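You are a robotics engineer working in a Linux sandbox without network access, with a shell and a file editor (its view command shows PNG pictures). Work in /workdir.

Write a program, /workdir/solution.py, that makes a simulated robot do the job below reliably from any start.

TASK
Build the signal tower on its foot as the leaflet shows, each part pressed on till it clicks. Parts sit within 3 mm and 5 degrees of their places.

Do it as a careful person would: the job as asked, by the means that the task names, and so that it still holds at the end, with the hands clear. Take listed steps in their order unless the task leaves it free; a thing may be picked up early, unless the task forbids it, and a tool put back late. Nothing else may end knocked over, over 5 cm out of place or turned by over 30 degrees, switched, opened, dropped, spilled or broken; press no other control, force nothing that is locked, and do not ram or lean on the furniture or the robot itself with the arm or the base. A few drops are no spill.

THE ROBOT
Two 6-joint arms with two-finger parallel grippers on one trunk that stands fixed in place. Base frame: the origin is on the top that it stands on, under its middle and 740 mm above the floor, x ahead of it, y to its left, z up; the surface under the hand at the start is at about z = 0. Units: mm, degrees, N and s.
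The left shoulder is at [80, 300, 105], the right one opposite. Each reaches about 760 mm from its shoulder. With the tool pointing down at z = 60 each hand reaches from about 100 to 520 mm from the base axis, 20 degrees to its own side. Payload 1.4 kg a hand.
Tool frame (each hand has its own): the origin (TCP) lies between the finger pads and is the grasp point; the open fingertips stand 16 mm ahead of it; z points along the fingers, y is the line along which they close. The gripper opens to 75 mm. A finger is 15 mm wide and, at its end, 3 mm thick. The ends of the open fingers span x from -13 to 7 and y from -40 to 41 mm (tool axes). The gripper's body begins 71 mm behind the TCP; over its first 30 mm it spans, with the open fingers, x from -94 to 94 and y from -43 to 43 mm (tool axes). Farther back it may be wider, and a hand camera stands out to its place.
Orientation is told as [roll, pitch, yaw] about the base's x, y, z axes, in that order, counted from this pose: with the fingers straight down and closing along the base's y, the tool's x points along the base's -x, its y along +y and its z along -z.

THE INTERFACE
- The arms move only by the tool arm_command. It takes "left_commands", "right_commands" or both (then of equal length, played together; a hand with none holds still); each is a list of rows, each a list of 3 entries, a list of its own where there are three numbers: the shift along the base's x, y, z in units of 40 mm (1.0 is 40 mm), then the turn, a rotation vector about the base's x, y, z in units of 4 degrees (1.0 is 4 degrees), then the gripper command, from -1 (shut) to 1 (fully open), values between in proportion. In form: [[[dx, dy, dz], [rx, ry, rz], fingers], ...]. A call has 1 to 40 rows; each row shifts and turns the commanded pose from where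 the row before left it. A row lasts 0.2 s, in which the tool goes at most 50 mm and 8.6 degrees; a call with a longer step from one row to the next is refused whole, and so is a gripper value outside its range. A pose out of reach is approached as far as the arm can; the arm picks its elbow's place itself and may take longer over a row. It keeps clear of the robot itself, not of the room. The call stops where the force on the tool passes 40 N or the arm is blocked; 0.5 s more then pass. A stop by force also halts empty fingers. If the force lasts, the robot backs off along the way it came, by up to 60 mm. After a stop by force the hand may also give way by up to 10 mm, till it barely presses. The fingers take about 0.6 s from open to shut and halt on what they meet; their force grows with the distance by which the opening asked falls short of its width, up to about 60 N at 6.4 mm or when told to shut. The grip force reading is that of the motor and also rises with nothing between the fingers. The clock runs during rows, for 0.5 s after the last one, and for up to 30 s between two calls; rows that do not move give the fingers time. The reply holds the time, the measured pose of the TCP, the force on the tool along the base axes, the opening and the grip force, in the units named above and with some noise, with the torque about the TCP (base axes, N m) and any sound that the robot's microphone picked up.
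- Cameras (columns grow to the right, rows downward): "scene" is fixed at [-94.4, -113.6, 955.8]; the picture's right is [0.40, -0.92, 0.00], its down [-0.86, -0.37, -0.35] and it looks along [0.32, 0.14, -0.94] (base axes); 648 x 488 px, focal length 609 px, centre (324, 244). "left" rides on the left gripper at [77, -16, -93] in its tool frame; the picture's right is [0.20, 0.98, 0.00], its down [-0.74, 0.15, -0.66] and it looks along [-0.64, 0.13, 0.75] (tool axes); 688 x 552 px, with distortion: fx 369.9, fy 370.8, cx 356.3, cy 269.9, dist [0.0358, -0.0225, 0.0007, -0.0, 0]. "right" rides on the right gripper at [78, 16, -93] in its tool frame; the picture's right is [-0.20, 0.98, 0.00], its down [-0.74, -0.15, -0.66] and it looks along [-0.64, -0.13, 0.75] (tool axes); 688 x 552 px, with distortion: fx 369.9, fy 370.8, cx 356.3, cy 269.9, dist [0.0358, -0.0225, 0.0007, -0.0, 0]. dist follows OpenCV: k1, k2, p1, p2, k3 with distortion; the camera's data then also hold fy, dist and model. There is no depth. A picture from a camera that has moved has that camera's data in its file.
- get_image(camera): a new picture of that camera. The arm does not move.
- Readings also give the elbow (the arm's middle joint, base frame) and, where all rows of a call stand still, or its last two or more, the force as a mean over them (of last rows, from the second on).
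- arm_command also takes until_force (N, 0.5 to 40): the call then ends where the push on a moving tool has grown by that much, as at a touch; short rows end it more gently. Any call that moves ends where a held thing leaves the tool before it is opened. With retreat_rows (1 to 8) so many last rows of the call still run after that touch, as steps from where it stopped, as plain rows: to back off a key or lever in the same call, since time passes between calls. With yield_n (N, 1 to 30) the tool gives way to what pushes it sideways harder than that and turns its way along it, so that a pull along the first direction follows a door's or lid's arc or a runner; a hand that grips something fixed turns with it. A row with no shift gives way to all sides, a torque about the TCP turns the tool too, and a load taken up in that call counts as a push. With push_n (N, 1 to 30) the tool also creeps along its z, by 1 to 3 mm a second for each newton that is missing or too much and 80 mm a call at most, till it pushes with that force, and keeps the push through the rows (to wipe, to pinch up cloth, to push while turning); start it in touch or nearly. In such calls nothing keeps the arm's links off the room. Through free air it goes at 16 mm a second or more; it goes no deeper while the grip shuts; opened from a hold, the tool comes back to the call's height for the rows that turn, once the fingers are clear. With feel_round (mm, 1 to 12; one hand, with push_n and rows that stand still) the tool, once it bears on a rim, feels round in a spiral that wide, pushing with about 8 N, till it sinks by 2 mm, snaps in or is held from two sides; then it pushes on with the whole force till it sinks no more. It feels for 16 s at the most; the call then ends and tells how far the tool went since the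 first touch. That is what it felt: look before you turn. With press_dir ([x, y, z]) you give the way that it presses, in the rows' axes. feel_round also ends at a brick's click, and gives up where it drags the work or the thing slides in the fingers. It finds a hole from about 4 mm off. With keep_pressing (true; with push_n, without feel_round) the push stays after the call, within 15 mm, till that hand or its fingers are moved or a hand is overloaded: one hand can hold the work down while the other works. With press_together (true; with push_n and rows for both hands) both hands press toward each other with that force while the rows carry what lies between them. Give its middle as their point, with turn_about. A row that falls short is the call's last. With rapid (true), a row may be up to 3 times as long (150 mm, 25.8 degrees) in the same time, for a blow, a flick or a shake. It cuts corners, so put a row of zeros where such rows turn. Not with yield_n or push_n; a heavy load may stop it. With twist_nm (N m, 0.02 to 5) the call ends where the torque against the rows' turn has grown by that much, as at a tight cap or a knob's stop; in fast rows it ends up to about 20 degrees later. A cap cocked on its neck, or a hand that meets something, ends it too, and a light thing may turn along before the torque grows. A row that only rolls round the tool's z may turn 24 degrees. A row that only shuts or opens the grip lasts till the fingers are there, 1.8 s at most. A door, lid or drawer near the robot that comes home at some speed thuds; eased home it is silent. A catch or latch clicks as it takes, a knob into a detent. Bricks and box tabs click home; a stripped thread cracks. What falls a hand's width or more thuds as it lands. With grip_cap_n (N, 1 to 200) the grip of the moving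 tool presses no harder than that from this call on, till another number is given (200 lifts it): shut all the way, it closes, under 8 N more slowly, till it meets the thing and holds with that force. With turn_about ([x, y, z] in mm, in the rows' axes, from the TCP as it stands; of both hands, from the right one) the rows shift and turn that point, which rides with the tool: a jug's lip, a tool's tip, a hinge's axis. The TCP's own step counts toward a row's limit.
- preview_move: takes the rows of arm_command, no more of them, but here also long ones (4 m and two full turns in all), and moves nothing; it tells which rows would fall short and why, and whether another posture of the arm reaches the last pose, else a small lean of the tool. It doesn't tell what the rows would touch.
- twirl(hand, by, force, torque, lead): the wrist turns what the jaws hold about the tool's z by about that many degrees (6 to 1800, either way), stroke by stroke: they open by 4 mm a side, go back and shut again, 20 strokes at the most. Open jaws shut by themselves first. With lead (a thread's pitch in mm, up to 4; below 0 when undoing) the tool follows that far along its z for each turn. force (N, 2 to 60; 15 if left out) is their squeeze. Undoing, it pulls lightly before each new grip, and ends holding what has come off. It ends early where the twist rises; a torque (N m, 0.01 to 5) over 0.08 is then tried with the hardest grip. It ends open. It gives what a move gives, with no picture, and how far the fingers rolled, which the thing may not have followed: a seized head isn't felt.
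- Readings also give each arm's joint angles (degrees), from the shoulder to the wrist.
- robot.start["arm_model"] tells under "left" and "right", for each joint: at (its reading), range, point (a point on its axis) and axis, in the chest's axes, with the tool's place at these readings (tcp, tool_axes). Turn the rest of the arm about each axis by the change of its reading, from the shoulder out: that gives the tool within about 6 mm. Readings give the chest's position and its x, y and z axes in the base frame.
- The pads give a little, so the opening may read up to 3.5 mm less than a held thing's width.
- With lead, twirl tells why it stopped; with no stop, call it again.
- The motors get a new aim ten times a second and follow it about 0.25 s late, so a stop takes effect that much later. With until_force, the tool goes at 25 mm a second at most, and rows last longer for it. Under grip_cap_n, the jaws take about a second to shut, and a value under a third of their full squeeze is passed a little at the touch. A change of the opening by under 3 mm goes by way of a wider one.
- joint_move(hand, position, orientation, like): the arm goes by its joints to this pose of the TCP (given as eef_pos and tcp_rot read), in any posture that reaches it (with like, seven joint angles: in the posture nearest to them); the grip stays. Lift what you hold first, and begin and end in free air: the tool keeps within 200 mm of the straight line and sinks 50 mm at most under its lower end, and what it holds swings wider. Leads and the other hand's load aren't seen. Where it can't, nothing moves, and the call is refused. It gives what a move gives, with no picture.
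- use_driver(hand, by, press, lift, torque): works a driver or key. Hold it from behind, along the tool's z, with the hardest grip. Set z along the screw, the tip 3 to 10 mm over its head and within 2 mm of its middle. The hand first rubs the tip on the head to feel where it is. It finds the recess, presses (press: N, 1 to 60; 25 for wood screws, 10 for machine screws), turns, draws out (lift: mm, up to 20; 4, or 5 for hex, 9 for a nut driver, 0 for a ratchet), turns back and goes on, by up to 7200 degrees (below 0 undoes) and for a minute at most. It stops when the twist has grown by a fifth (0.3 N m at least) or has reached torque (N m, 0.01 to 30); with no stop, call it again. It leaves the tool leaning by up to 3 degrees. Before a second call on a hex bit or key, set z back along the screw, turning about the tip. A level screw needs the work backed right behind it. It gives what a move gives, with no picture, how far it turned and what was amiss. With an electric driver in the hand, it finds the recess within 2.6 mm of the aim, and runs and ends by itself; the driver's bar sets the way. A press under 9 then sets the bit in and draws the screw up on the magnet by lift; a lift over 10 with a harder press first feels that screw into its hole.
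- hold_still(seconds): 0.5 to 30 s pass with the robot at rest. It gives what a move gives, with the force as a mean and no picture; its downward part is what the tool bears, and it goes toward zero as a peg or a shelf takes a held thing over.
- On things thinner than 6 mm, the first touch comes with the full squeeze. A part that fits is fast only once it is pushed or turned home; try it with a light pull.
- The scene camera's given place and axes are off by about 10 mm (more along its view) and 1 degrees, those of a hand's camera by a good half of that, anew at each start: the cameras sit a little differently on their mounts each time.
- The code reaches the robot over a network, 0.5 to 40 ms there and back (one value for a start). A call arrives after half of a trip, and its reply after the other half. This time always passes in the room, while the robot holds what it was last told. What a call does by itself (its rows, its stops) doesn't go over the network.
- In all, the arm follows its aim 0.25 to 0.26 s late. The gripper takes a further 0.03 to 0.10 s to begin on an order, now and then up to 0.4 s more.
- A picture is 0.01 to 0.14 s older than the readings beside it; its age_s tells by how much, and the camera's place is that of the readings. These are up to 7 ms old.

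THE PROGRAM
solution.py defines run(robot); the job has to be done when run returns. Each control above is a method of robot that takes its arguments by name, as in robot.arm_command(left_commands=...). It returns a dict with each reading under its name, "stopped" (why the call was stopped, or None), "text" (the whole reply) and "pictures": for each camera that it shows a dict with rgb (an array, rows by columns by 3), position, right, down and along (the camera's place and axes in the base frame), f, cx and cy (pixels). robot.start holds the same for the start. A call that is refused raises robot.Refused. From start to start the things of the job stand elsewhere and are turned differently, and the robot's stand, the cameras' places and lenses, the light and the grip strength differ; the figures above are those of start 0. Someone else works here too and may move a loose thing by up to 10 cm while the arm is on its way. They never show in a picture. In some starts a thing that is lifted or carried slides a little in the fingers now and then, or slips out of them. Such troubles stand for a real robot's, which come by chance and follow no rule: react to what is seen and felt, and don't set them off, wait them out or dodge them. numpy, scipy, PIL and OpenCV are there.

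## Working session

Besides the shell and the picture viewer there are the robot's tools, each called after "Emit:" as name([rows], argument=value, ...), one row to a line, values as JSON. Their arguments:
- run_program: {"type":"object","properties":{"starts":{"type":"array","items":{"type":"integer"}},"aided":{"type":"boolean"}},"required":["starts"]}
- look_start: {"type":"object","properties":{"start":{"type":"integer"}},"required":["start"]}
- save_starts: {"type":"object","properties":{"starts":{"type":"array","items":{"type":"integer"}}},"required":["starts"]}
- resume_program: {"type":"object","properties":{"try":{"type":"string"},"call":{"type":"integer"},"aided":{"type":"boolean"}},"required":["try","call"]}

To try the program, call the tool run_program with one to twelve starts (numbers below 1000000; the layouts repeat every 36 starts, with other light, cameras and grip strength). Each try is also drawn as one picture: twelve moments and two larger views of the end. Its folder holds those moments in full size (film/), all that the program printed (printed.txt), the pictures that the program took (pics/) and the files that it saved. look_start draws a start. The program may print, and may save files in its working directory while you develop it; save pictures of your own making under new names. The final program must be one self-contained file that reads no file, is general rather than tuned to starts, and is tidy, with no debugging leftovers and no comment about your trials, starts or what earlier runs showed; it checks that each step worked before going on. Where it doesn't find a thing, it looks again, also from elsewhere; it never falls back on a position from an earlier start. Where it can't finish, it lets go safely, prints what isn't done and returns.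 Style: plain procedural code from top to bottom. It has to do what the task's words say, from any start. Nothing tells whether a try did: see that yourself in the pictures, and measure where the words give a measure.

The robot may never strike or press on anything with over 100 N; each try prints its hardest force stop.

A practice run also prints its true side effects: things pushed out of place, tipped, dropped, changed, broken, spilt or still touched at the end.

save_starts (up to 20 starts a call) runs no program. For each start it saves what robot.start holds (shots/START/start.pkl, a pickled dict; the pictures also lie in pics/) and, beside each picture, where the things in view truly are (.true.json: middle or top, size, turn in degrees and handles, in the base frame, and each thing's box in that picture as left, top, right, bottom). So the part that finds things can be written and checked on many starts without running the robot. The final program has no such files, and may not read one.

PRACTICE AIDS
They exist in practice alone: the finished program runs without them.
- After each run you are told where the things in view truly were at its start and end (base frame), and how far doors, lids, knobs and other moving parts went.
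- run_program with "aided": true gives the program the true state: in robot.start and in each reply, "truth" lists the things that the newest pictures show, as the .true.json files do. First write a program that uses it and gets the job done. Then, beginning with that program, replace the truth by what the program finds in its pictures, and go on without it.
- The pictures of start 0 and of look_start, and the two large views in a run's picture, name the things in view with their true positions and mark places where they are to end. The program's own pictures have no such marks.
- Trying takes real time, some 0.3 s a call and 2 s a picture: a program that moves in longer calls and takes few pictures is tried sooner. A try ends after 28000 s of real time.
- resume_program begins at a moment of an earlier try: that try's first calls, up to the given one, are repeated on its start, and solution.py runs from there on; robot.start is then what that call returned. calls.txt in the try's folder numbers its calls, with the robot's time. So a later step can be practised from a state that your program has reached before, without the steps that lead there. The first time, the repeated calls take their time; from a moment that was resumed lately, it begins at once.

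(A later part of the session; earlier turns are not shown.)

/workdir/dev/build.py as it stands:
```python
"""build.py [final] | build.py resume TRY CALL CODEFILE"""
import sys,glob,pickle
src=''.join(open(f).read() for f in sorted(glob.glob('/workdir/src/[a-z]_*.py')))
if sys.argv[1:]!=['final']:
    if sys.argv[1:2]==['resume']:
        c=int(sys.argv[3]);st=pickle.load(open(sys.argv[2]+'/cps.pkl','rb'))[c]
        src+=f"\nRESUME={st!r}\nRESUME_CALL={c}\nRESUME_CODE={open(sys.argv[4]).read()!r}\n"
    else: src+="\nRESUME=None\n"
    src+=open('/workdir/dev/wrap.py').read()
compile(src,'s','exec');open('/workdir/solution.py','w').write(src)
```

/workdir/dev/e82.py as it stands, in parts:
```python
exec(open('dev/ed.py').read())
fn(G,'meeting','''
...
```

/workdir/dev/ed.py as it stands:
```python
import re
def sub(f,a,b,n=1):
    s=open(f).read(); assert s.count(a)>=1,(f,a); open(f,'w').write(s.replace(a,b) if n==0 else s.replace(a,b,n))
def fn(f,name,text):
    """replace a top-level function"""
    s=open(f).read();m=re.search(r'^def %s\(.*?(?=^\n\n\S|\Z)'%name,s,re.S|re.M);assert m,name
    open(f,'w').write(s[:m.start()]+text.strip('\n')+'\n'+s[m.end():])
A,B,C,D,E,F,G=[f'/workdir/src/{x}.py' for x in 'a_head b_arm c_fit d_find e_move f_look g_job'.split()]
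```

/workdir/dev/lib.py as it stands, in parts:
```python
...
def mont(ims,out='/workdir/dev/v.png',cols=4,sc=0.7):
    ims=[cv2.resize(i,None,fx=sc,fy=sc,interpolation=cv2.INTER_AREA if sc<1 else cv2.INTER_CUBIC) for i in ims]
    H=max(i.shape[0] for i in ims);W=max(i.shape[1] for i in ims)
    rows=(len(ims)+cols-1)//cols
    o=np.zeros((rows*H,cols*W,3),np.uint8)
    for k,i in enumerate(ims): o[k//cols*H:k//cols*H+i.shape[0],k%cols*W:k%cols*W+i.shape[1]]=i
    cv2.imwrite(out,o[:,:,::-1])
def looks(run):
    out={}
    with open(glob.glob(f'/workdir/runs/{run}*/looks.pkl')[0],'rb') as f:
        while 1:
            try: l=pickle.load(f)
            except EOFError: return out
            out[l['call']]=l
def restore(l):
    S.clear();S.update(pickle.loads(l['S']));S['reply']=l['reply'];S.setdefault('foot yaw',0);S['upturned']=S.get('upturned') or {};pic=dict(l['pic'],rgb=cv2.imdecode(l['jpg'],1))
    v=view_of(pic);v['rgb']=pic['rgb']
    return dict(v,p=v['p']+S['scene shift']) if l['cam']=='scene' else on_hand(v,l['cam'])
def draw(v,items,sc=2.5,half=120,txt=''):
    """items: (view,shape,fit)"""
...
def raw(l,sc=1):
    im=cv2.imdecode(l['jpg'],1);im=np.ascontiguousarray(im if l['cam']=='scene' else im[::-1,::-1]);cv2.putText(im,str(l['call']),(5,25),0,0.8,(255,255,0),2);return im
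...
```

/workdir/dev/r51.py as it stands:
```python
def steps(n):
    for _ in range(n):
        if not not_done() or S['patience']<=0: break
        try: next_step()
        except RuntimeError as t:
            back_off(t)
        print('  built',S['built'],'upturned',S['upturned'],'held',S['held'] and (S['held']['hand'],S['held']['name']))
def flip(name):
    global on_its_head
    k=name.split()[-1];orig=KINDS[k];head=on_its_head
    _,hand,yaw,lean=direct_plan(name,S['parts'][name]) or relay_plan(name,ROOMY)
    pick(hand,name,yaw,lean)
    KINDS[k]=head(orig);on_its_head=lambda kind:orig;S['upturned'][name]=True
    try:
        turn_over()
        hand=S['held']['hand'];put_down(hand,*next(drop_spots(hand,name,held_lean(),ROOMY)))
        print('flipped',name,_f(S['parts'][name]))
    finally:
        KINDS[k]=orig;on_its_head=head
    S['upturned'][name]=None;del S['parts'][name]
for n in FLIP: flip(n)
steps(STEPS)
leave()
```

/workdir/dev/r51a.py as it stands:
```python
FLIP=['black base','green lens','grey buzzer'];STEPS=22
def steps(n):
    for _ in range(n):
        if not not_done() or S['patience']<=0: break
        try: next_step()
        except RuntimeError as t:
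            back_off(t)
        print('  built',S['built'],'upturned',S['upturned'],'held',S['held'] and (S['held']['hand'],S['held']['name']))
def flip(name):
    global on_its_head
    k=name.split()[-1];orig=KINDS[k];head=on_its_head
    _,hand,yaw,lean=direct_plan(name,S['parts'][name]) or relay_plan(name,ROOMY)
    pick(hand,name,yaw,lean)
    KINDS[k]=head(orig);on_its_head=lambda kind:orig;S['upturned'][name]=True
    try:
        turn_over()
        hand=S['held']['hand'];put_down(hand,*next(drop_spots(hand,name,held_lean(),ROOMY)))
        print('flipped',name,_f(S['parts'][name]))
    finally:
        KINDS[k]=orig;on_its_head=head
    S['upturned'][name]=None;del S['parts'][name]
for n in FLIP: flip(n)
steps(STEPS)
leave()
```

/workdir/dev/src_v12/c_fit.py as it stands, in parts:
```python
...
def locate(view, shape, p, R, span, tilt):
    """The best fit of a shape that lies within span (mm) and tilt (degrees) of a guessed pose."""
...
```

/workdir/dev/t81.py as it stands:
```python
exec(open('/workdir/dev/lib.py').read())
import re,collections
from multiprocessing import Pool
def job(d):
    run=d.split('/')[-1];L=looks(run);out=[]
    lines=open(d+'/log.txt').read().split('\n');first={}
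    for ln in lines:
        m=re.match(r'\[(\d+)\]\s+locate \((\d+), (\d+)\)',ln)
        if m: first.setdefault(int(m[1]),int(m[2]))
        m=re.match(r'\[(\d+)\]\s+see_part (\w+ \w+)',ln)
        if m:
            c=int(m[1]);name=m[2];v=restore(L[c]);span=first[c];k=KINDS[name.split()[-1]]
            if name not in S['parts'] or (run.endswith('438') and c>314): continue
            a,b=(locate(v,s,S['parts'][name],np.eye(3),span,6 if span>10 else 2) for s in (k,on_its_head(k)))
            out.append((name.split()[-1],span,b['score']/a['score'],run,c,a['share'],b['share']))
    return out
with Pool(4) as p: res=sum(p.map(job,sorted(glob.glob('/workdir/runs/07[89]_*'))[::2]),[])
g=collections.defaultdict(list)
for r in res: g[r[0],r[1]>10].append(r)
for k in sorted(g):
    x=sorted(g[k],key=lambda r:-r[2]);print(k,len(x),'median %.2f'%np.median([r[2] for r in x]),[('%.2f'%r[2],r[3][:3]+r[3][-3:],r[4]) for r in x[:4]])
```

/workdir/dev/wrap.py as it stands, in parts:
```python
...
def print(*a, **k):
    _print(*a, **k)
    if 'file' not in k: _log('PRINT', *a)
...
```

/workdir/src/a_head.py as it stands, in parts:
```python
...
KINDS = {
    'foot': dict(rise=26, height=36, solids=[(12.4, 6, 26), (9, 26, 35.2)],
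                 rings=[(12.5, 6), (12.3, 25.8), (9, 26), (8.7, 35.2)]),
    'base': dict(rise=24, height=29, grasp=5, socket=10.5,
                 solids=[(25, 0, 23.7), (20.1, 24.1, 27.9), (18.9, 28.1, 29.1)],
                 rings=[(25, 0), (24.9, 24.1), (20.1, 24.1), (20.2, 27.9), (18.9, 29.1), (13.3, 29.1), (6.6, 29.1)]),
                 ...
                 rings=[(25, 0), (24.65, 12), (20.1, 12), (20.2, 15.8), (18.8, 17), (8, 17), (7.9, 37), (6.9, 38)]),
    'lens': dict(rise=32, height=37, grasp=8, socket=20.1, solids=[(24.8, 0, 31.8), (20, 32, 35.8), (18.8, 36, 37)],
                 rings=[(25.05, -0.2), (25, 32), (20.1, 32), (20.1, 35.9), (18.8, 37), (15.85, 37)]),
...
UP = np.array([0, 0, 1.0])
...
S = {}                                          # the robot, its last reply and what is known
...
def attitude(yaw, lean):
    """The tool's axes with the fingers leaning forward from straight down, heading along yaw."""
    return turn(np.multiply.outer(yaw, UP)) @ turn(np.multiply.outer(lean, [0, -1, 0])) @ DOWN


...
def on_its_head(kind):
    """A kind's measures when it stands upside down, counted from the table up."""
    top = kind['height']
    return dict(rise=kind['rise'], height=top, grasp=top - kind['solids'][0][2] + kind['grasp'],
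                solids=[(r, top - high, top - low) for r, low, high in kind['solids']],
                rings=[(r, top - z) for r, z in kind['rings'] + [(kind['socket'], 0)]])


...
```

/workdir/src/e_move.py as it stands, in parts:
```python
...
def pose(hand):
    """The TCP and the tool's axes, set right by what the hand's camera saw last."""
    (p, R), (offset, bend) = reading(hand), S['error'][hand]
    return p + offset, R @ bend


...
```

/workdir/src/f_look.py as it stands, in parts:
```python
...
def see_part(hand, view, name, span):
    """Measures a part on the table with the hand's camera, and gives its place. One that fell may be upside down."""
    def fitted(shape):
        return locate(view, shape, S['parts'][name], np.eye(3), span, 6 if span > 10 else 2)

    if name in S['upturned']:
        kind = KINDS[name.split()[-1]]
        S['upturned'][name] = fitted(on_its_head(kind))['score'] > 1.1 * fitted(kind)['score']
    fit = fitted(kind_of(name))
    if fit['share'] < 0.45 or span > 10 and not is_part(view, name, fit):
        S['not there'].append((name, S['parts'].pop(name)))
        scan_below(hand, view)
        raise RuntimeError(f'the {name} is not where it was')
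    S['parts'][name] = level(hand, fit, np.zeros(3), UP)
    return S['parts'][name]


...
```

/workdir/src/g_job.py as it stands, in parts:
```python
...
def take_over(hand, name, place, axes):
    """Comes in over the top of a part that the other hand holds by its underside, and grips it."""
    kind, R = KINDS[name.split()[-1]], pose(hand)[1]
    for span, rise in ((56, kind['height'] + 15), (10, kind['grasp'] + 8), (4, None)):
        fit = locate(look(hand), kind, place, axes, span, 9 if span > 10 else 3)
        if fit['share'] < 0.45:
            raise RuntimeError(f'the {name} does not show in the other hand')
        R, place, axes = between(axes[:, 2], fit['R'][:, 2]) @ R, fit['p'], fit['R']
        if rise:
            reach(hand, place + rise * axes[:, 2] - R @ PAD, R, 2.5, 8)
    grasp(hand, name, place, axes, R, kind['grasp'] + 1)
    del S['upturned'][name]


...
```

```bash
cd /workdir && W=170 dev/lg 082 24 75 'pic' | cut -c1-170; python3 - <<'EOF'
exec(open('/workdir/dev/lib.py').read())
L=looks('082');cs=[c for c in L if c>24];print(cs)
mont([raw(L[c]) for c in cs[:7]+cs[-5:]],cols=4,sc=0.5)
EOF
```

```text
[24]   locate (4, 2.0) share 0.79 9.8 d [-0.3,0.1,-0.1] tilt [0.1,-0.0]
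[24]   held [1.4,0.3,23.0] [-19.4,0.0]
[24] TURN_OVER
[24] PARK right
[25]    mv l 24 [-40.4,-306.9,263.3] > [177.9,-8.0,353.9] [-149.4,-63.9,58.6] F [1.1,0.4,-0.5] g 48.9
[26]   locate (4, 2.0) share 0.82 11.3 d [-0.1,0.2,-0.2] tilt [0.0,-0.0]
[26]   held [1.5,0.2,22.8] [-19.3,0.1]
[27]    mv r 17 [-94.7,209.7,169.6] > [176.2,-91.3,357.9] [84.4,10.3,-24.9] F [1.9,-0.8,2.0] g 75.1
[27] TAKE_OVER right black base [183.5,4.9,356.3]
[28]   locate (56, 9) share 0.69 6.9 d [20.0,-14.7,-21.7] tilt [-2.6,0.1]
[29]    mv r 6 [19.7,28.9,-24.0] > [196.0,-61.8,334.5] [84.7,10.2,-27.1] F [0.7,-0.6,1.6] g 75.1
[30]   locate (10, 3) share 0.75 6.9 d [1.7,1.6,0.7] tilt [-0.3,0.0]
[31]    mv r 4 [3.0,26.7,-0.3] > [198.1,-35.5,334.4] [84.9,10.7,-27.6] F [0.8,-0.1,-0.6] g 75.1
[32]   locate (4, 3) share 0.57 6.4 d [-1.1,-1.0,2.5] tilt [-1.1,0.1]
[32] GRASP right black base [204.1,-9.2,338.0] 11.3
[33]    mv r 1 [-0.3,6.6,2.4] > [197.4,-29.0,337.6] [84.8,10.4,-29.0] F [-0.2,-0.7,-2.8] g 75.1
[34]    mv r 3 [0.0,0.0,0.0] > [197.3,-28.3,338.2] [84.5,10.1,-29.0] F [0.7,-1.2,0.1] g 48.9
[35]    mv l 3 [0.0,0.0,0.0] > [177.1,-7.5,354.9] [-150.4,-63.7,59.4] F [1.2,-0.9,0.7] g 74.8
[36]    mv l 7 [1.6,49.5,-2.1] > [179.1,41.7,352.6] [-150.9,-63.6,60.1] F [0.1,-1.4,1.3] g 74.8
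[37]   locate (4, 2.0) share 0.70 7.9 d [-1.5,-1.1,1.0] tilt [-0.3,0.0]
[37]   held [4.2,-0.1,25.8] [-23.9,0.0]
[37] PUT_DOWN right [280.0,-240.0,0.0] 0.3
[37] TRAVEL right [280.0,-240.0,78.3] 0.3 24.7
[37] PARK left
[38]    mv l 23 [78.2,330.1,-162.6] > [257.5,371.6,190.1] [-0.9,-20.2,20.1] F [-1.1,-0.9,-2.5] g 74.8
[39]    mv r 17 [78.4,-205.7,-248.3] > [278.8,-236.5,90.6] [1.5,-23.2,-0.7] F [-0.9,0.0,0.0] g 48.9
[40]   locate (4, 2.0) share 0.82 9.4 d [-0.5,0.1,0.3] tilt [0.4,-0.6]
[40]   held [4.6,-0.1,25.3] [-24.3,-0.6]
[41]    mv r 8 [-1.6,2.6,-57.2] > [274.9,-232.8,34.6] [-0.4,-23.0,0.6] F [-0.1,-1.2,1.1] g 48.9
[42]    mv r 2 [1.6,-0.8,-0.8] > [275.3,-233.0,33.2] [-0.4,-22.9,0.5] F [-1.7,0.5,1.2] g 48.9
[43]    mv r 2 [1.4,-0.6,0.2] > [277.2,-233.0,32.1] [-0.4,-22.9,0.3] F [-0.3,1.3,-0.3] g 48.9
[44]    mv r 2 [0.3,-0.8,-9.6] > [277.8,-234.7,23.4] [-0.4,-23.0,0.0] F [0.0,0.8,0.4] g 48.9
[45]    mv r 3 [0.0,0.0,0.0] > [277.7,-234.4,22.5] [-0.4,-23.1,0.1] F [1.5,0.0,0.1] g 48.9
[46]    mv r 3 [0.0,0.0,0.0] > [278.2,-234.3,22.6] [-0.6,-23.1,0.2] F [-1.9,-1.9,-0.7] g 52.9
[47]    mv r 3 [0.0,0.0,0.0] > [280.1,-234.5,23.2] [-0.4,-23.6,-0.1] F [-1.6,-0.1,-0.5] g 65.9
[48]    mv r 5 [0.0,0.0,68.0] > [279.5,-235.3,90.1] [-0.4,-23.5,0.0] F [-0.9,0.7,-1.9] g 65.9
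[49]   locate (16, 6) share 0.89 9.1 d [-0.6,-2.4,-0.5] tilt [1.1,0.8]
[49]   locate (16, 6) share 0.38 5.4 d [0.0,0.3,17.4] tilt [-0.1,0.3]
[49]   locate (16, 6) share 0.45 6.9 d [0.2,0.1,-3.1] tilt [0.8,0.5]
[49]   locate (16, 6) share 0.47 7.2 d [-0.3,0.1,7.6] tilt [0.5,0.8]
[49]   locate (16, 6) share 0.68 6.0 d [0.7,0.2,17.3] tilt [1.0,0.5]
[49]   see_part black base [281.1,-241.2,0.0] err [-3.8,-5.8,3.9] bend [-0.2,-2.6,0.1]
[49] PRINT flipped black base [281.1,-241.2,0.0]
[49] PICK left green lens -24.3 20
[49] TRAVEL left [350.2,169.0,68.0] -24.3 20
[49] PARK right
[50]    mv r 5 [-9.5,-64.7,99.9] > [270.3,-298.3,190.0] [-0.4,-20.3,-0.1] F [-1.2,0.7,-1.9] g 65.9
[51]    mv l 10 [82.2,-205.4,-104.3] > [340.5,166.9,89.8] [-1.8,-20.9,-23.6] F [1.3,-0.6,0.8] g 74.8
[52]   locate (36, 6) share 0.84 12.9 d [2.3,13.5,0.4] tilt [-1.6,-0.6]
[52]   locate (16, 6) share 0.75 10.2 d [-0.4,-0.0,8.1] tilt [-1.4,-0.7]
[52]   locate (16, 6) share 0.64 8.1 d [-0.8,-0.2,20.4] tilt [-1.5,-0.7]
[52]   locate (16, 6) share 0.74 9.9 d [-1.0,0.1,10.8] tilt [-1.5,-0.9]
[52]   locate (16, 6) share 0.77 6.5 d [-0.5,-0.2,20.5] tilt [-1.3,-0.6]
[52]   see_part green lens [350.1,181.5,0.0] err [3.8,5.8,-3.5] bend [-1.0,2.6,0.3]
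[53]    mv l 1 [-0.4,11.6,0.0] > [338.9,178.3,86.4] [-1.3,-22.3,-23.9] F [1.5,-0.8,1.3] g 74.8
[54]    mv l 2 [1.2,0.2,-20.2] > [340.4,178.9,67.8] [-1.2,-22.9,-23.9] F [1.0,-0.8,1.3] g 74.8
[55]   locate (6, 2) share 0.87 13.4 d [0.6,0.6,0.5] tilt [-0.0,-0.1]
[55]   see_part green lens [350.7,182.0,0.0] err [3.8,5.8,-4.0] bend [-0.9,2.6,0.3]
[56]    mv l 3 [0.3,0.2,-33.2] > [340.3,179.7,33.9] [-1.2,-23.0,-23.8] F [0.8,0.0,1.1] g 74.8
[57]   locate (6, 2) share 0.80 12.0 d [0.1,-0.2,-0.5] tilt [0.0,-0.0]
[57]   see_part green lens [350.7,181.8,0.0] err [3.8,5.8,-3.5] bend [-0.9,2.6,0.3]
[57] GRASP left green lens [350.7,181.8,0.0] 9.9
[58]    mv l 1 [0.5,-0.9,-4.8] > [340.7,178.1,29.4] [-1.1,-22.5,-24.2] F [-0.5,1.8,1.0] g 74.8
[59]    mv l 3 [0.0,0.0,0.0] > [341.1,178.7,28.4] [-0.9,-22.2,-24.2] F [0.1,0.0,-0.7] g 48.3
[60]    mv l 5 [0.0,0.0,68.0] > [341.0,176.9,96.6] [-0.9,-22.1,-24.5] F [-1.9,0.6,-2.1] g 48.3
[61]   locate (4, 2.0) share 0.87 12.5 d [0.1,-0.6,1.1] tilt [-0.2,0.1]
[61]   held [2.0,0.2,25.6] [-19.3,-0.1]
[61] TURN_OVER
[61] PARK right
[62]    mv l 18 [-162.4,-188.6,259.8] > [183.1,-12.1,354.2] [-150.6,-63.4,61.7] F [1.5,0.3,-1.2] g 48.3
[63]   locate (4, 2.0) share 0.85 11.9 d [-0.1,0.1,0.0] tilt [0.0,-0.0]
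[63]   held [2.0,0.1,25.5] [-19.2,-0.0]
[64]    mv r 17 [-92.1,205.7,169.2] > [179.4,-93.1,357.5] [83.7,10.1,-24.1] F [0.3,0.3,1.9] g 75.1
[64] TAKE_OVER right green lens [188.6,6.1,356.9]
[65]   locate (56, 9) share 0.81 9.6 d [23.1,-14.4,-20.6] tilt [-3.3,0.1]
[66]    mv r 6 [23.7,24.3,-22.9] > [199.6,-68.8,337.0] [84.6,10.6,-26.6] F [0.3,-1.4,1.4] g 75.1
[67]    mv r 2 [2.5,0.0,-1.7] > [203.4,-68.8,334.8] [84.6,10.6,-27.1] F [0.0,0.8,1.8] g 75.1
[68]   locate (10, 3) share 0.77 8.9 d [1.2,0.6,1.4] tilt [-0.3,0.0]
[69]    mv r 4 [2.7,31.4,1.1] > [205.1,-37.6,335.2] [84.2,10.4,-27.1] F [0.2,-1.3,-0.6] g 75.1
[70]   locate (4, 3) share 0.45 6.1 d [-1.0,1.7,0.1] tilt [-0.0,0.0]
[71]    mv r 3 [0.0,0.0,0.0] > [205.0,-37.6,335.2] [84.2,10.4,-27.1] F [-0.6,-0.5,0.5] g 75.1
[72]    mv r 9 [-25.6,-55.5,22.3] > [183.0,-93.4,360.6] [84.8,10.7,-27.6] F [0.3,0.8,-2.3] g 75.1
[26, 28, 30, 32, 37, 40, 49, 52, 55, 57, 61, 63, 65, 68, 70]
```

View /workdir/dev/v.png

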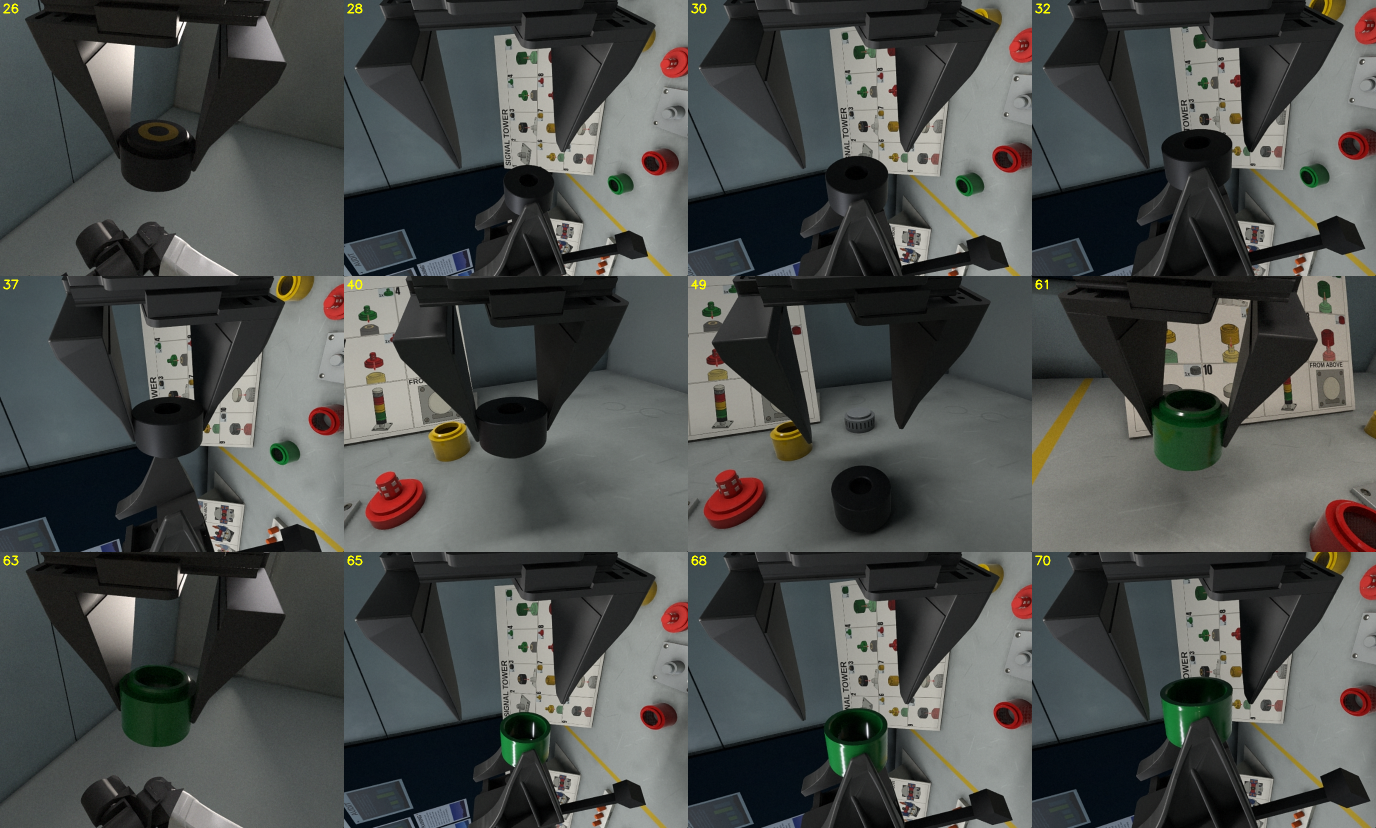

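```bash
cd /workdir && cat > dev/t83.py <<'EOF'
exec(open('/workdir/dev/lib.py').read())
L=looks('082');ims=[]
for c,k,p,ax in ((32,'base',[204.1,-9.2,338.0],None),(49,'base',[281.1,-241.2,0],UP),(68,'lens',[212.9,-7.7,337.7],None),(70,'lens',[212.9,-7.7,337.7],None)):
    v=restore(L[c]);R=np.eye(3)
    if ax is None: R=pose('right')[1]@attitude(0,25).T
    for sock in ((9,9.5,10,10.5,11) if k=='base' else (19.5,20.1,20.6,21.1,21.6,22.1)):
        sh=on_its_head(dict(KINDS[k],socket=sock));f=locate(v,sh,np.array(p,float),R,10,5);print(c,sock,'%.2f %.1f'%(f['share'],f['score']),f['p'].round(1))
    sh=on_its_head(KINDS[k]);f=locate(v,sh,np.array(p,float),R,10,5)
    ims.append(draw(v,[(v,sh,f)],half=100,txt=str(c)))
mont(ims,cols=4,sc=0.7)
EOF
python3 dev/t83.py
```

```text
32 9 0.69 7.9 [202.7  -9.6 338.6]
32 9.5 0.66 8.0 [202.7  -9.6 338.6]
32 10 0.65 7.7 [202.7  -9.6 338.5]
32 10.5 0.69 7.8 [202.7  -9.6 338.5]
32 11 0.65 7.8 [202.7  -9.6 338.6]
49 9 0.88 8.9 [ 279.9 -242.5   -1. ]
49 9.5 0.85 8.8 [ 280.  -242.6   -1. ]
49 10 0.83 8.5 [ 279.5 -242.4   -0.6]
49 10.5 0.89 9.0 [ 279.4 -242.4   -0.6]
49 11 0.78 8.2 [ 279.5 -242.4   -0.7]
68 19.5 0.76 9.0 [212.8  -7.9 337.7]
68 20.1 0.77 8.9 [213.1  -7.7 337.6]
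68 20.6 0.72 8.8 [213.1  -7.7 337.6]
68 21.1 0.80 9.3 [212.6  -8.2 337.7]
68 21.6 0.80 9.3 [213.1  -7.8 337.6]
68 22.1 0.69 8.4 [213.2  -7.7 337.6]
70 19.5 0.64 8.1 [208.3  -8.4 340.4]
70 20.1 0.60 8.2 [208.4  -8.4 340.4]
70 20.6 0.65 8.7 [208.4  -8.4 340.4]
70 21.1 0.77 9.6 [208.3  -8.5 340.5]
70 21.6 0.72 9.4 [208.4  -8.4 340.4]
70 22.1 0.65 8.8 [208.3  -8.4 340.4]
```

View /workdir/dev/v.png

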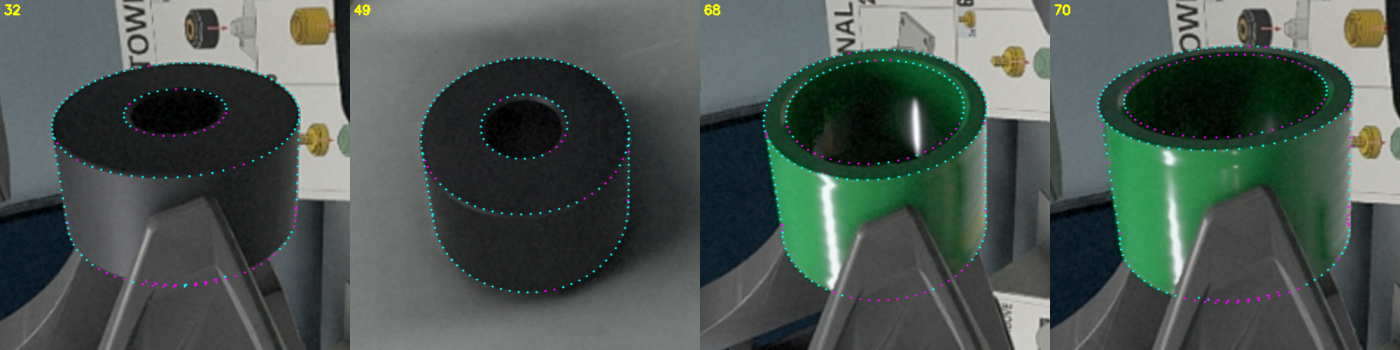

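```bash
cd /workdir && python3 - <<'EOF'
exec(open('dev/ed.py').read())
sub(A,"grasp=8, socket=20.1","grasp=8, socket=21.2")
sub(G,"(4, None)):","(10, None)):")
sub(G,"9 if span > 10 else 3)","9 if span > 10 else 4)")
EOF
(echo "FLIP=['green lens','grey buzzer'];STEPS=4;S['upturned']['black base']=None;del S['parts']['black base']"; cat dev/r51.py) > dev/r51a.py; python3 dev/build.py resume runs/082_start433 49 dev/r51a.py
```

```text
(no output)
```

Emit:
resume_program(try="082_start433", call=49, aided=true)

```text
start 433: the program crashed; ended at 78 s after 0 calls; force stops 0; side effects: none; picture: runs/083_start433/film.png
truly, at the start (base frame, mm): black terminal base middle [217.0, 301.0, 15.0], turned 153.0 degrees; green lamp unit middle [173.0, -179.0, 19.0], turned 8.0 degrees; green lens middle [344.0, 182.0, 19.0], turned -38.0 degrees; yellow lamp unit middle [169.0, 36.0, 19.0], turned -56.0 degrees; yellow lens middle [392.0, -154.0, 19.0], turned -39.0 degrees; red lamp unit middle [307.0, -113.0, 19.0], turned 62.0 degrees; red lens middle [274.0, 72.0, 19.0], turned 35.0 degrees; grey buzzer middle [437.0, -256.0, 14.0], turned -50.0 degrees; white top cap middle [85.0, 126.0, 9.0], turned -93.0 degrees; orange finger pin middle [320.0, 405.0, 24.0], turned -90.0 degrees; orange finger pin middle [320.0, 445.0, 24.0], turned -90.0 degrees; leaflet middle [554.0, 26.0, 133.0], turned -88.0 degrees; leaflet middle [549.0, 670.0, 133.0], turned -90.0 degrees
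truly, at the end (base frame, mm): black terminal base middle [278.0, -232.0, 15.0], turned -26.0 degrees; green lamp unit middle [173.0, -179.0, 19.0], turned 8.0 degrees; green lens middle [344.0, 182.0, 19.0], turned -38.0 degrees; yellow lamp unit middle [169.0, 36.0, 19.0], turned -56.0 degrees; yellow lens middle [392.0, -154.0, 19.0], turned -39.0 degrees; red lamp unit middle [307.0, -113.0, 19.0], turned 62.0 degrees; red lens middle [274.0, 72.0, 19.0], turned 35.0 degrees; grey buzzer middle [437.0, -256.0, 14.0], turned -50.0 degrees; white top cap middle [85.0, 126.0, 9.0], turned -93.0 degrees; orange finger pin middle [320.0, 405.0, 24.0], turned -90.0 degrees; orange finger pin middle [320.0, 445.0, 24.0], turned -90.0 degrees; brass air fitting middle [225.0, 462.0, 20.0], turned -90.0 degrees; brass air fitting middle [225.0, 508.0, 20.0], turned -90.0 degrees; leaflet middle [554.0, 26.0, 133.0], turned -88.0 degrees; leaflet middle [549.0, 670.0, 133.0], turned -90.0 degrees
END built 0 snaps 0 pops 0 calls 49 pics 0 real 0 cpu 0
Traceback (most recent call last):
  File "solution.py", line 1622, in run
    exec(RESUME_CODE, globals())
    ~~~~^^^^^^^^^^^^^^^^^^^^^^^^
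  File "<string>", line 1, in <module>
KeyError: 'black base'
```

```bash
cd /workdir && (echo "FLIP=['green lens','grey buzzer'];STEPS=4"; cat dev/r51.py) > dev/r51a.py; python3 dev/build.py resume runs/082_start433 49 dev/r51a.py
```

```text
(no output)
```

Emit:
resume_program(try="082_start433", call=49, aided=true)

```text
start 433: the program crashed; ended at 126 s after 30 calls; force stops 1, the hardest at 55 N; side effects: st green lens is still touched; picture: runs/084_start433/film.png
truly, at the start (base frame, mm): black terminal base middle [217.0, 301.0, 15.0], turned 153.0 degrees; green lamp unit middle [173.0, -179.0, 19.0], turned 8.0 degrees; green lens middle [344.0, 182.0, 19.0], turned -38.0 degrees; yellow lamp unit middle [169.0, 36.0, 19.0], turned -56.0 degrees; yellow lens middle [392.0, -154.0, 19.0], turned -39.0 degrees; red lamp unit middle [307.0, -113.0, 19.0], turned 62.0 degrees; red lens middle [274.0, 72.0, 19.0], turned 35.0 degrees; grey buzzer middle [437.0, -256.0, 14.0], turned -50.0 degrees; white top cap middle [85.0, 126.0, 9.0], turned -93.0 degrees; orange finger pin middle [320.0, 405.0, 24.0], turned -90.0 degrees; orange finger pin middle [320.0, 445.0, 24.0], turned -90.0 degrees; leaflet middle [554.0, 26.0, 133.0], turned -88.0 degrees; leaflet middle [549.0, 670.0, 133.0], turned -90.0 degrees
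truly, at the end (base frame, mm): black terminal base middle [283.0, -231.0, 15.0], turned -26.0 degrees; green lamp unit middle [173.0, -179.0, 19.0], turned 8.0 degrees; green lens middle [284.0, -231.0, 48.0], turned 100.0 degrees; yellow lamp unit middle [169.0, 36.0, 19.0], turned -56.0 degrees; yellow lens middle [392.0, -154.0, 19.0], turned -39.0 degrees; red lamp unit middle [307.0, -113.0, 19.0], turned 62.0 degrees; red lens middle [274.0, 72.0, 19.0], turned 35.0 degrees; grey buzzer middle [437.0, -256.0, 14.0], turned -50.0 degrees; white top cap middle [85.0, 126.0, 9.0], turned -93.0 degrees; orange finger pin middle [320.0, 405.0, 24.0], turned -90.0 degrees; orange finger pin middle [320.0, 445.0, 24.0], turned -90.0 degrees; brass air fitting middle [225.0, 462.0, 20.0], turned -90.0 degrees; brass air fitting middle [225.0, 508.0, 20.0], turned -90.0 degrees; leaflet middle [554.0, 26.0, 133.0], turned -88.0 degrees; leaflet middle [549.0, 670.0, 133.0], turned -90.0 degrees
[79] stops so far: 1, the hardest at 55 N stopped in row 8 (right hand): the force on the tool passed its limit at 55 N (the readings are from after the stop); the commanded pose is now the measured one
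END built 0 snaps 0 pops 0 calls 79 pics 10 real 117 cpu 8
Traceback (most recent call last):
  File "solution.py", line 1622, in run
    exec(RESUME_CODE, globals())
    ~~~~^^^^^^^^^^^^^^^^^^^^^^^^
  File "<string>", line 22, in <module>
  File "<string>", line 17, in flip
  File "solution.py", line 1588, in w
    out = fn(*a, **k)
  File "solution.py", line 1232, in put_down
    bring_held(hand, place + 12 * UP, 2)
    ~~~~~~~~~~^^^^^^^^^^^^^^^^^^^^^^^^^^
  File "solution.py", line 1217, in bring_held
    reach(hand, target - R @ held['p'], R, within, 8)
    ~~~~~^^^^^^^^^^^^^^^^^^^^^^^^^^^^^^^^^^^^^^^^^^^^
  File "solution.py", line 764, in reach
    nudge(hand, p - p_now, turn_of(R @ R_now.T), pace)
    ~~~~~^^^^^^^^^^^^^^^^^^^^^^^^^^^^^^^^^^^^^^^^^^^^^
  File "solution.py", line 758, in nudge
    send(hand, [np.divide(shift, count)] * count, [np.divide(spin, count)] * count)
    ~~~~^^^^^^^^^^^^^^^^^^^^^^^^^^^^^^^^^^^^^^^^^^^^^^^^^^^^^^^^^^^^^^^^^^^^^^^^^^^
  File "solution.py", line 752, in send
    raise RuntimeError(f'the {hand} arm stopped: {halted()}')
RuntimeError: the right arm stopped: stopped in row 8 (right hand): the force on the tool passed its limit at 55 N (the readings are from after the stop); the commanded pose is now the measured one
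```

```bash
cd /workdir && sed -i "s/;del S\['parts'\]\[name\]//; s/^steps(STEPS)/for n in S['upturned']: S['parts'].pop(n,0)\nsteps(STEPS)/" dev/r51.py && (echo "FLIP=['green lens','grey buzzer'];STEPS=5;S['parts']['black base']=np.array([281.,-241,0])"; cat dev/r51.py) > dev/r51a.py; python3 dev/build.py resume runs/082_start433 49 dev/r51a.py; W=170 dev/lg 084 62 78 'pic' | cut -c1-170
```

```text
[62]    mv l 18 [-161.9,-187.9,259.7] > [183.9,-11.5,353.8] [-150.7,-63.0,61.9] F [0.7,-1.5,1.2] g 48.3
[63]   locate (4, 2.0) share 0.83 11.9 d [-0.1,0.1,-0.0] tilt [0.0,-0.0]
[63]   held [1.5,0.2,25.6] [-19.3,-0.1]
[64]    mv r 17 [-92.7,206.0,169.5] > [179.3,-92.5,357.4] [83.7,10.5,-23.7] F [0.1,-0.1,1.9] g 75.1
[64] TAKE_OVER right green lens [189.5,6.8,356.6]
[65]   locate (56, 9) share 0.81 9.7 d [21.9,-15.7,-19.7] tilt [-3.0,0.1]
[66]    mv r 5 [24.1,23.0,-21.9] > [199.7,-70.1,336.7] [84.5,10.6,-26.1] F [-0.6,-0.2,1.4] g 75.1
[67]    mv r 2 [2.6,0.4,-0.9] > [202.1,-68.8,335.5] [84.4,10.6,-26.1] F [-0.4,-1.4,0.4] g 75.1
[68]   locate (10, 4) share 0.83 9.4 d [0.4,1.7,1.2] tilt [-0.5,0.0]
[69]    mv r 5 [3.2,31.9,1.0] > [206.2,-37.7,337.7] [84.5,10.8,-27.2] F [0.3,-1.7,1.5] g 75.1
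[70]   locate (10, 4) share 0.79 9.5 d [-3.4,-0.6,2.8] tilt [-0.3,0.0]
[70] GRASP right green lens [208.4,-7.8,340.9] 14.2
[71]    mv r 2 [-4.0,7.2,1.3] > [201.5,-30.6,338.6] [84.3,10.8,-27.2] F [0.0,-1.6,-1.4] g 75.1
[72]    mv r 3 [0.0,0.0,0.0] > [202.9,-30.8,339.4] [84.5,10.8,-27.5] F [-0.3,-0.2,1.5] g 48.6
[73]    mv l 3 [0.0,0.0,0.0] > [182.7,-11.0,354.9] [-151.4,-63.0,62.4] F [-0.6,0.5,-1.3] g 75.1
[74]    mv l 7 [1.5,49.5,-2.4] > [181.8,39.7,352.6] [-151.4,-62.9,62.7] F [0.4,-0.7,1.4] g 75.1
[75]   locate (4, 2.0) share 0.92 11.2 d [-1.6,-0.6,-0.4] tilt [0.2,-0.0]
[75]   held [5.6,0.0,29.0] [-24.4,0.0]
[75] PUT_DOWN right [280.0,-240.0,0.0] 0.3
[75] TRAVEL right [280.0,-240.0,81.2] 0.3 25.2
[75] PARK left
[76]    mv l 22 [75.5,332.1,-162.6] > [257.6,372.1,191.9] [-1.0,-20.3,20.5] F [0.5,0.7,-0.1] g 75.1
[77]    mv r 17 [72.8,-203.6,-246.6] > [274.0,-233.5,93.6] [0.7,-22.9,-0.1] F [0.6,2.3,2.0] g 48.6
[78]   locate (4, 2.0) share 0.91 11.2 d [0.3,-0.2,-0.1] tilt [-0.0,0.2]
[78]   held [5.4,-0.1,29.1] [-24.4,0.2]
```

Emit:
resume_program(try="082_start433", call=49, aided=true)

```text
start 433: the program ran to its end; ended at 314 s after 158 calls; force stops 0; side effects: none; picture: runs/085_start433/film.png
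truly, at the start (base frame, mm): black terminal base middle [217.0, 301.0, 15.0], turned 153.0 degrees; green lamp unit middle [173.0, -179.0, 19.0], turned 8.0 degrees; green lens middle [344.0, 182.0, 19.0], turned -38.0 degrees; yellow lamp unit middle [169.0, 36.0, 19.0], turned -56.0 degrees; yellow lens middle [392.0, -154.0, 19.0], turned -39.0 degrees; red lamp unit middle [307.0, -113.0, 19.0], turned 62.0 degrees; red lens middle [274.0, 72.0, 19.0], turned 35.0 degrees; grey buzzer middle [437.0, -256.0, 14.0], turned -50.0 degrees; white top cap middle [85.0, 126.0, 9.0], turned -93.0 degrees; orange finger pin middle [320.0, 405.0, 24.0], turned -90.0 degrees; orange finger pin middle [320.0, 445.0, 24.0], turned -90.0 degrees; leaflet middle [554.0, 26.0, 133.0], turned -88.0 degrees; leaflet middle [549.0, 670.0, 133.0], turned -90.0 degrees
truly, at the end (base frame, mm): 
flipped green lens [200.6,141.0,0.0]
flipped grey buzzer [341.2,160.2,0.0]
  built 0 upturned {'black base': np.True_, 'green lens': None, 'grey buzzer': None} held ('right', 'black base')
  built 0 upturned {'green lens': None, 'grey buzzer': None} held ('left', 'black base')
  built 1 upturned {'green lens': None, 'grey buzzer': None} held None
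  built 1 upturned {'green lens': None, 'grey buzzer': None} held None
  built 1 upturned {'green lens': None, 'grey buzzer': None} held ('right', 'green lamp')
END built 1 snaps 1 pops 0 calls 207 pics 48 real 501 cpu 41
```

```bash
cd /workdir && grep -n "note\|PRINT\|TAKE_OVER\|PICK" runs/085*/log.txt | cut -c1-330; W=150 dev/lg 085 120 150 'pic\| mv ' 
```

```text
1:[49] PICK left green lens -24.3 20
37:[65] TAKE_OVER right green lens [187.5,5.5,358.2]
77:[87] PRINT flipped green lens [200.6,141.0,0.0]
78:[87] PICK right grey buzzer 20.8 35
113:[102] TAKE_OVER left grey buzzer [180.6,-35.8,220.2]
153:[124] PRINT flipped grey buzzer [341.2,160.2,0.0]
157:[125]   note red lens:1.02[281.0,62.0] yellow lens:1.00[398.0,-105.0] red lamp:0.98[307.0,-121.0] yellow lamp:0.96[173.0,28.0] green lens:0.93[205.0,139.0] white cap:0.93[93.0,118.0] green lamp:0.69[175.0,-184.0]
163:[128]   note red lens:0.99[281.0,63.0] yellow lamp:0.94[173.0,28.0] green lens:0.93[205.0,139.0] grey buzzer:0.93[336.0,147.0] white cap:0.93[93.0,118.0] green lamp:0.80[174.0,-184.0] yellow lens:0.67[399.0,-105.0]
165:[129]   note yellow lamp:1.28[182.0,28.0] red lamp:1.15[319.0,-127.0]
171:[132]   note red lens:1.07[280.0,61.0] yellow lens:1.04[397.0,-110.0] red lamp:0.95[307.0,-121.0] yellow lamp:0.95[174.0,27.0] white cap:0.94[93.0,118.0] green lamp:0.71[175.0,-184.0] black base:0.56[278.0,-238.0]
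173:[133]   note red lens:1.00[280.0,71.0] green lens:0.76[203.0,144.0] yellow lamp:0.73[176.0,30.0] grey buzzer:0.70[336.0,164.0]
174:[133] PICK right black base 0.8 20
207:[144] PRINT   built 0 upturned {'black base': np.True_, 'green lens': None, 'grey buzzer': None} held ('right', 'black base')
216:[147] TAKE_OVER left black base [166.5,-31.5,331.8]
235:[159] PRINT   built 0 upturned {'green lens': None, 'grey buzzer': None} held ('left', 'black base')
271:[174] PRINT   built 1 upturned {'green lens': None, 'grey buzzer': None} held None
287:[183] PRINT   built 1 upturned {'green lens': None, 'grey buzzer': None} held None
291:[184]   note white cap:0.96[93.0,118.0] yellow lamp:0.93[174.0,27.0] red lamp:0.91[307.0,-121.0] yellow lens:0.88[398.0,-111.0] green lens:0.88[206.0,139.0] green lamp:0.66[175.0,-185.0]
292:[184] PICK right green lamp 0.2 20
320:[196] PRINT   built 1 upturned {'green lens': None, 'grey buzzer': None} held ('right', 'green lamp')
[124]   locate (16, 6) share 0.77 7.1 d [1.7,-0.6,0.6] tilt [-0.4,0.5]
[124]   locate (16, 6) share 0.48 7.6 d [1.7,-0.8,-3.1] tilt [2.9,-0.2]
[124]   locate (16, 6) share 0.41 6.0 d [1.5,-0.5,9.8] tilt [3.0,-0.6]
[124]   locate (16, 6) share 0.48 7.3 d [-0.7,-0.0,-9.3] tilt [3.9,-0.6]
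[124]   locate (16, 6) share 0.47 3.9 d [16.2,-4.6,-2.7] tilt [3.6,-1.4]
[124]   see_part grey buzzer [341.2,160.2,0.0] err [3.8,5.8,-4.2] bend [-1.0,3.1,0.3]
[124] PRINT flipped grey buzzer [341.2,160.2,0.0]
[124] STEP built 0 snaps 0 pops 0
[124] SEARCH ['black base']
[125] TRAVEL right [200.0,-160.0,125.0] 45.0 10
[125] PARK left
[129] TRAVEL left [200.0,160.0,125.0] -45.0 10
[129] PARK right
[133] PICK right black base 0.8 20
[133] TRAVEL right [278.2,-238.3,68.0] 0.8 20
[133] PARK left
[136]   locate (36, 6) share 0.89 8.6 d [2.1,-4.6,1.6] tilt [0.1,1.1]
[136]   locate (36, 6) share 0.48 7.7 d [2.2,-4.6,6.7] tilt [-0.3,1.3]
[136]   locate (36, 6) share 0.89 8.6 d [2.1,-4.6,1.6] tilt [0.1,1.1]
[136]   locate (16, 6) share 0.36 5.1 d [-0.7,0.5,17.8] tilt [-0.6,0.9]
[136]   locate (16, 6) share 0.41 6.7 d [-1.5,-0.0,-1.7] tilt [0.6,1.3]
[136]   locate (16, 6) share 0.53 7.4 d [-1.6,0.4,8.6] tilt [-1.2,1.8]
[136]   locate (16, 6) share 0.72 5.9 d [-0.1,0.4,17.5] tilt [-1.1,1.6]
[136]   see_part black base [280.4,-241.3,0.0] err [-3.8,-5.8,3.9] bend [-0.3,-2.7,-0.2]
[138]   locate (6, 2) share 0.86 8.5 d [-0.3,0.8,0.1] tilt [-0.1,0.3]
[138]   locate (6, 2) share 0.50 6.6 d [0.4,0.9,4.2] tilt [-0.1,0.2]
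[138]   locate (6, 2) share 0.86 8.5 d [-0.3,0.8,0.1] tilt [-0.1,0.3]
[138]   see_part black base [280.0,-240.3,0.0] err [-3.8,-5.8,3.8] bend [-0.6,-2.5,-0.1]
[140]   locate (6, 2) share 0.85 8.2 d [-0.5,0.4,0.5] tilt [-0.2,0.2]
[140]   locate (6, 2) share 0.45 5.6 d [0.5,0.5,4.3] tilt [0.0,0.0]
[140]   locate (6, 2) share 0.85 8.2 d [-0.5,0.4,0.5] tilt [-0.2,0.2]
[140]   see_part black base [279.3,-239.8,0.0] err [-3.8,-5.8,3.3] bend [-0.7,-2.3,-0.1]
[140] GRASP right black base [279.3,-239.8,0.0] 12.2
[144]   locate (4, 2.0) share 0.79 8.9 d [-0.4,-0.3,0.1] tilt [0.1,0.0]
[144]   held [2.1,-0.3,28.1] [-19.4,0.0]
[144] PRINT   built 0 upturned {'black base': np.True_, 'green lens': None, 'grey buzzer': None} held ('right', 'black base')
[144] STEP built 0 snaps 0 pops 0
[144] TURN_OVER
[144] PARK left
[146]   locate (4, 2.0) share 0.80 9.2 d [0.1,-0.0,0.0] tilt [-0.3,0.1]
[146]   held [2.1,-0.5,28.0] [-19.4,0.3]
[147] TAKE_OVER left black base [166.5,-31.5,331.8]
[148]   locate (56, 9) share 0.88 12.1 d [-14.6,11.5,10.4] tilt [4.1,-1.0]
```

```bash
cd /workdir && sed -i "s/> 1.1 \* fitted(kind)/> 1.05 * fitted(kind)/" src/f_look.py && cat > dev/t84.py <<'EOF'
exec(open('/workdir/dev/lib.py').read())
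L=looks('085');ims=[];print([c for c in L if 80<c<126])
for c,n in ((87,'green lens'),(124,'grey buzzer')):
    v=restore(L[c]);k=KINDS[n.split()[-1]];p=S['parts'][n]
    f=locate(v,k,p,np.eye(3),36,6);print(c,'upright %.2f %.1f'%(f['share'],f['score']));ims.append(draw(v,[(v,k,f)],half=100,txt=str(c)+' upright'))
    for sock in (19.5,20.1,20.6,21.2,21.6,22.1):
        sh=on_its_head(dict(k,socket=sock));f=locate(v,sh,p,np.eye(3),36,6);print(c,sock,'%.2f %.1f'%(f['share'],f['score']),f['p'].round(1))
    sh=on_its_head(k);f=locate(v,sh,p,np.eye(3),36,6)
    ims.append(draw(v,[(v,sh,f)],half=100,txt=str(c)))
mont(ims,cols=4,sc=0.7)
EOF
python3 dev/t84.py
```

```text
[87, 89, 93, 95, 99, 101, 103, 106, 108, 114, 117, 124, 125]
87 upright 0.58 9.0
87 19.5 0.73 8.8 [201.7 143.2   6.8]
87 20.1 0.76 9.1 [201.8 143.3   6.5]
87 20.6 0.67 9.0 [201.8 143.4   6.6]
87 21.2 0.82 9.0 [201.6 142.8   7.1]
87 21.6 0.71 9.1 [201.7 143.3   6.7]
87 22.1 0.57 7.1 [201.5 142.5   6.8]
124 upright 0.56 7.8
124 19.5 0.74 6.8 [341.5 159.5   1.1]
124 20.1 0.77 7.2 [341.7 159.4   0.6]
124 20.6 0.72 7.7 [342.2 159.2  -0.6]
124 21.2 0.61 6.5 [342.9 159.1  -1.8]
124 21.6 0.70 6.2 [341.7 159.4   0.9]
124 22.1 0.56 5.8 [364.8 152.8 -25. ]
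```

View /workdir/dev/v.png

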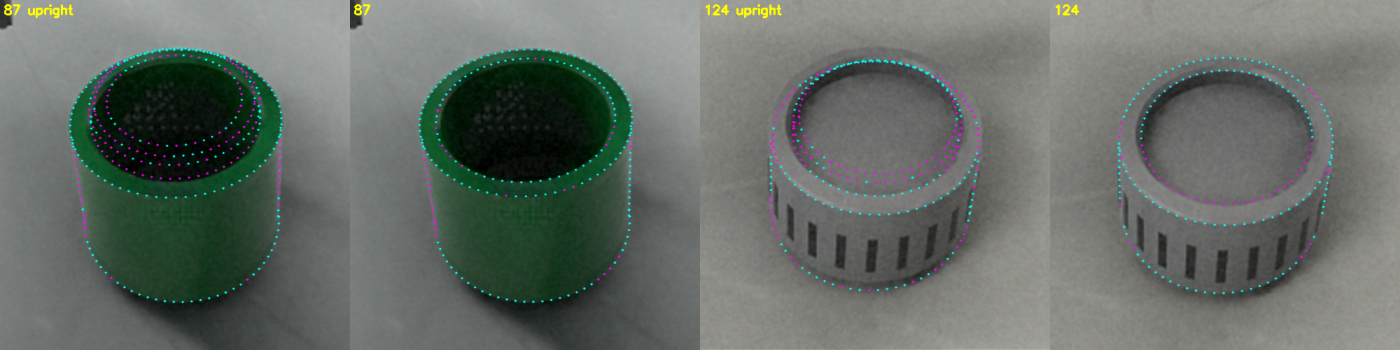

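```bash
cd /workdir && sed -i "s/b\['score'\]\/a\['score'\]/b['score']*b['share']\/a['score']\/a['share']/" dev/t81.py && OMP_NUM_THREADS=1 python3 dev/t81.py
```

```text
('base', False) 24 median 0.41 [('0.63', '078408', 53), ('0.60', '079433', 21), ('0.56', '078424', 21), ('0.51', '079456', 55)]
('base', True) 12 median 0.63 [('0.70', '078419', 39), ('0.69', '079442', 28), ('0.67', '078424', 17), ('0.67', '078396', 16)]
('buzzer', False) 26 median 0.35 [('0.46', '078411', 286), ('0.45', '079433', 288), ('0.44', '079433', 290), ('0.41', '078416', 20)]
('buzzer', True) 14 median 0.54 [('0.71', '079440', 256), ('0.62', '078416', 33), ('0.62', '078419', 274), ('0.61', '078408', 298)]
('cap', False) 30 median 0.47 [('0.99', '078408', 332), ('0.74', '079433', 325), ('0.73', '079442', 325), ('0.69', '079433', 327)]
('cap', True) 18 median 0.69 [('0.86', '079456', 393), ('0.83', '079442', 323), ('0.79', '078424', 275), ('0.76', '078419', 306)]
('lamp', False) 78 median 0.08 [('0.22', '078419', 150), ('0.21', '078424', 54), ('0.16', '079433', 58), ('0.15', '079435', 161)]
('lamp', True) 44 median 0.56 [('1.12', '079435', 16), ('1.04', '079435', 35), ('0.92', '079456', 190), ('0.91', '078419', 17)]
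('lens', False) 72 median 0.39 [('0.71', '079442', 177), ('0.52', '079433', 246), ('0.50', '078396', 161), ('0.48', '079438', 225)]
('lens', True) 37 median 0.53 [('0.71', '078408', 190), ('0.62', '078396', 222), ('0.62', '078408', 124), ('0.62', '078424', 213)]
```

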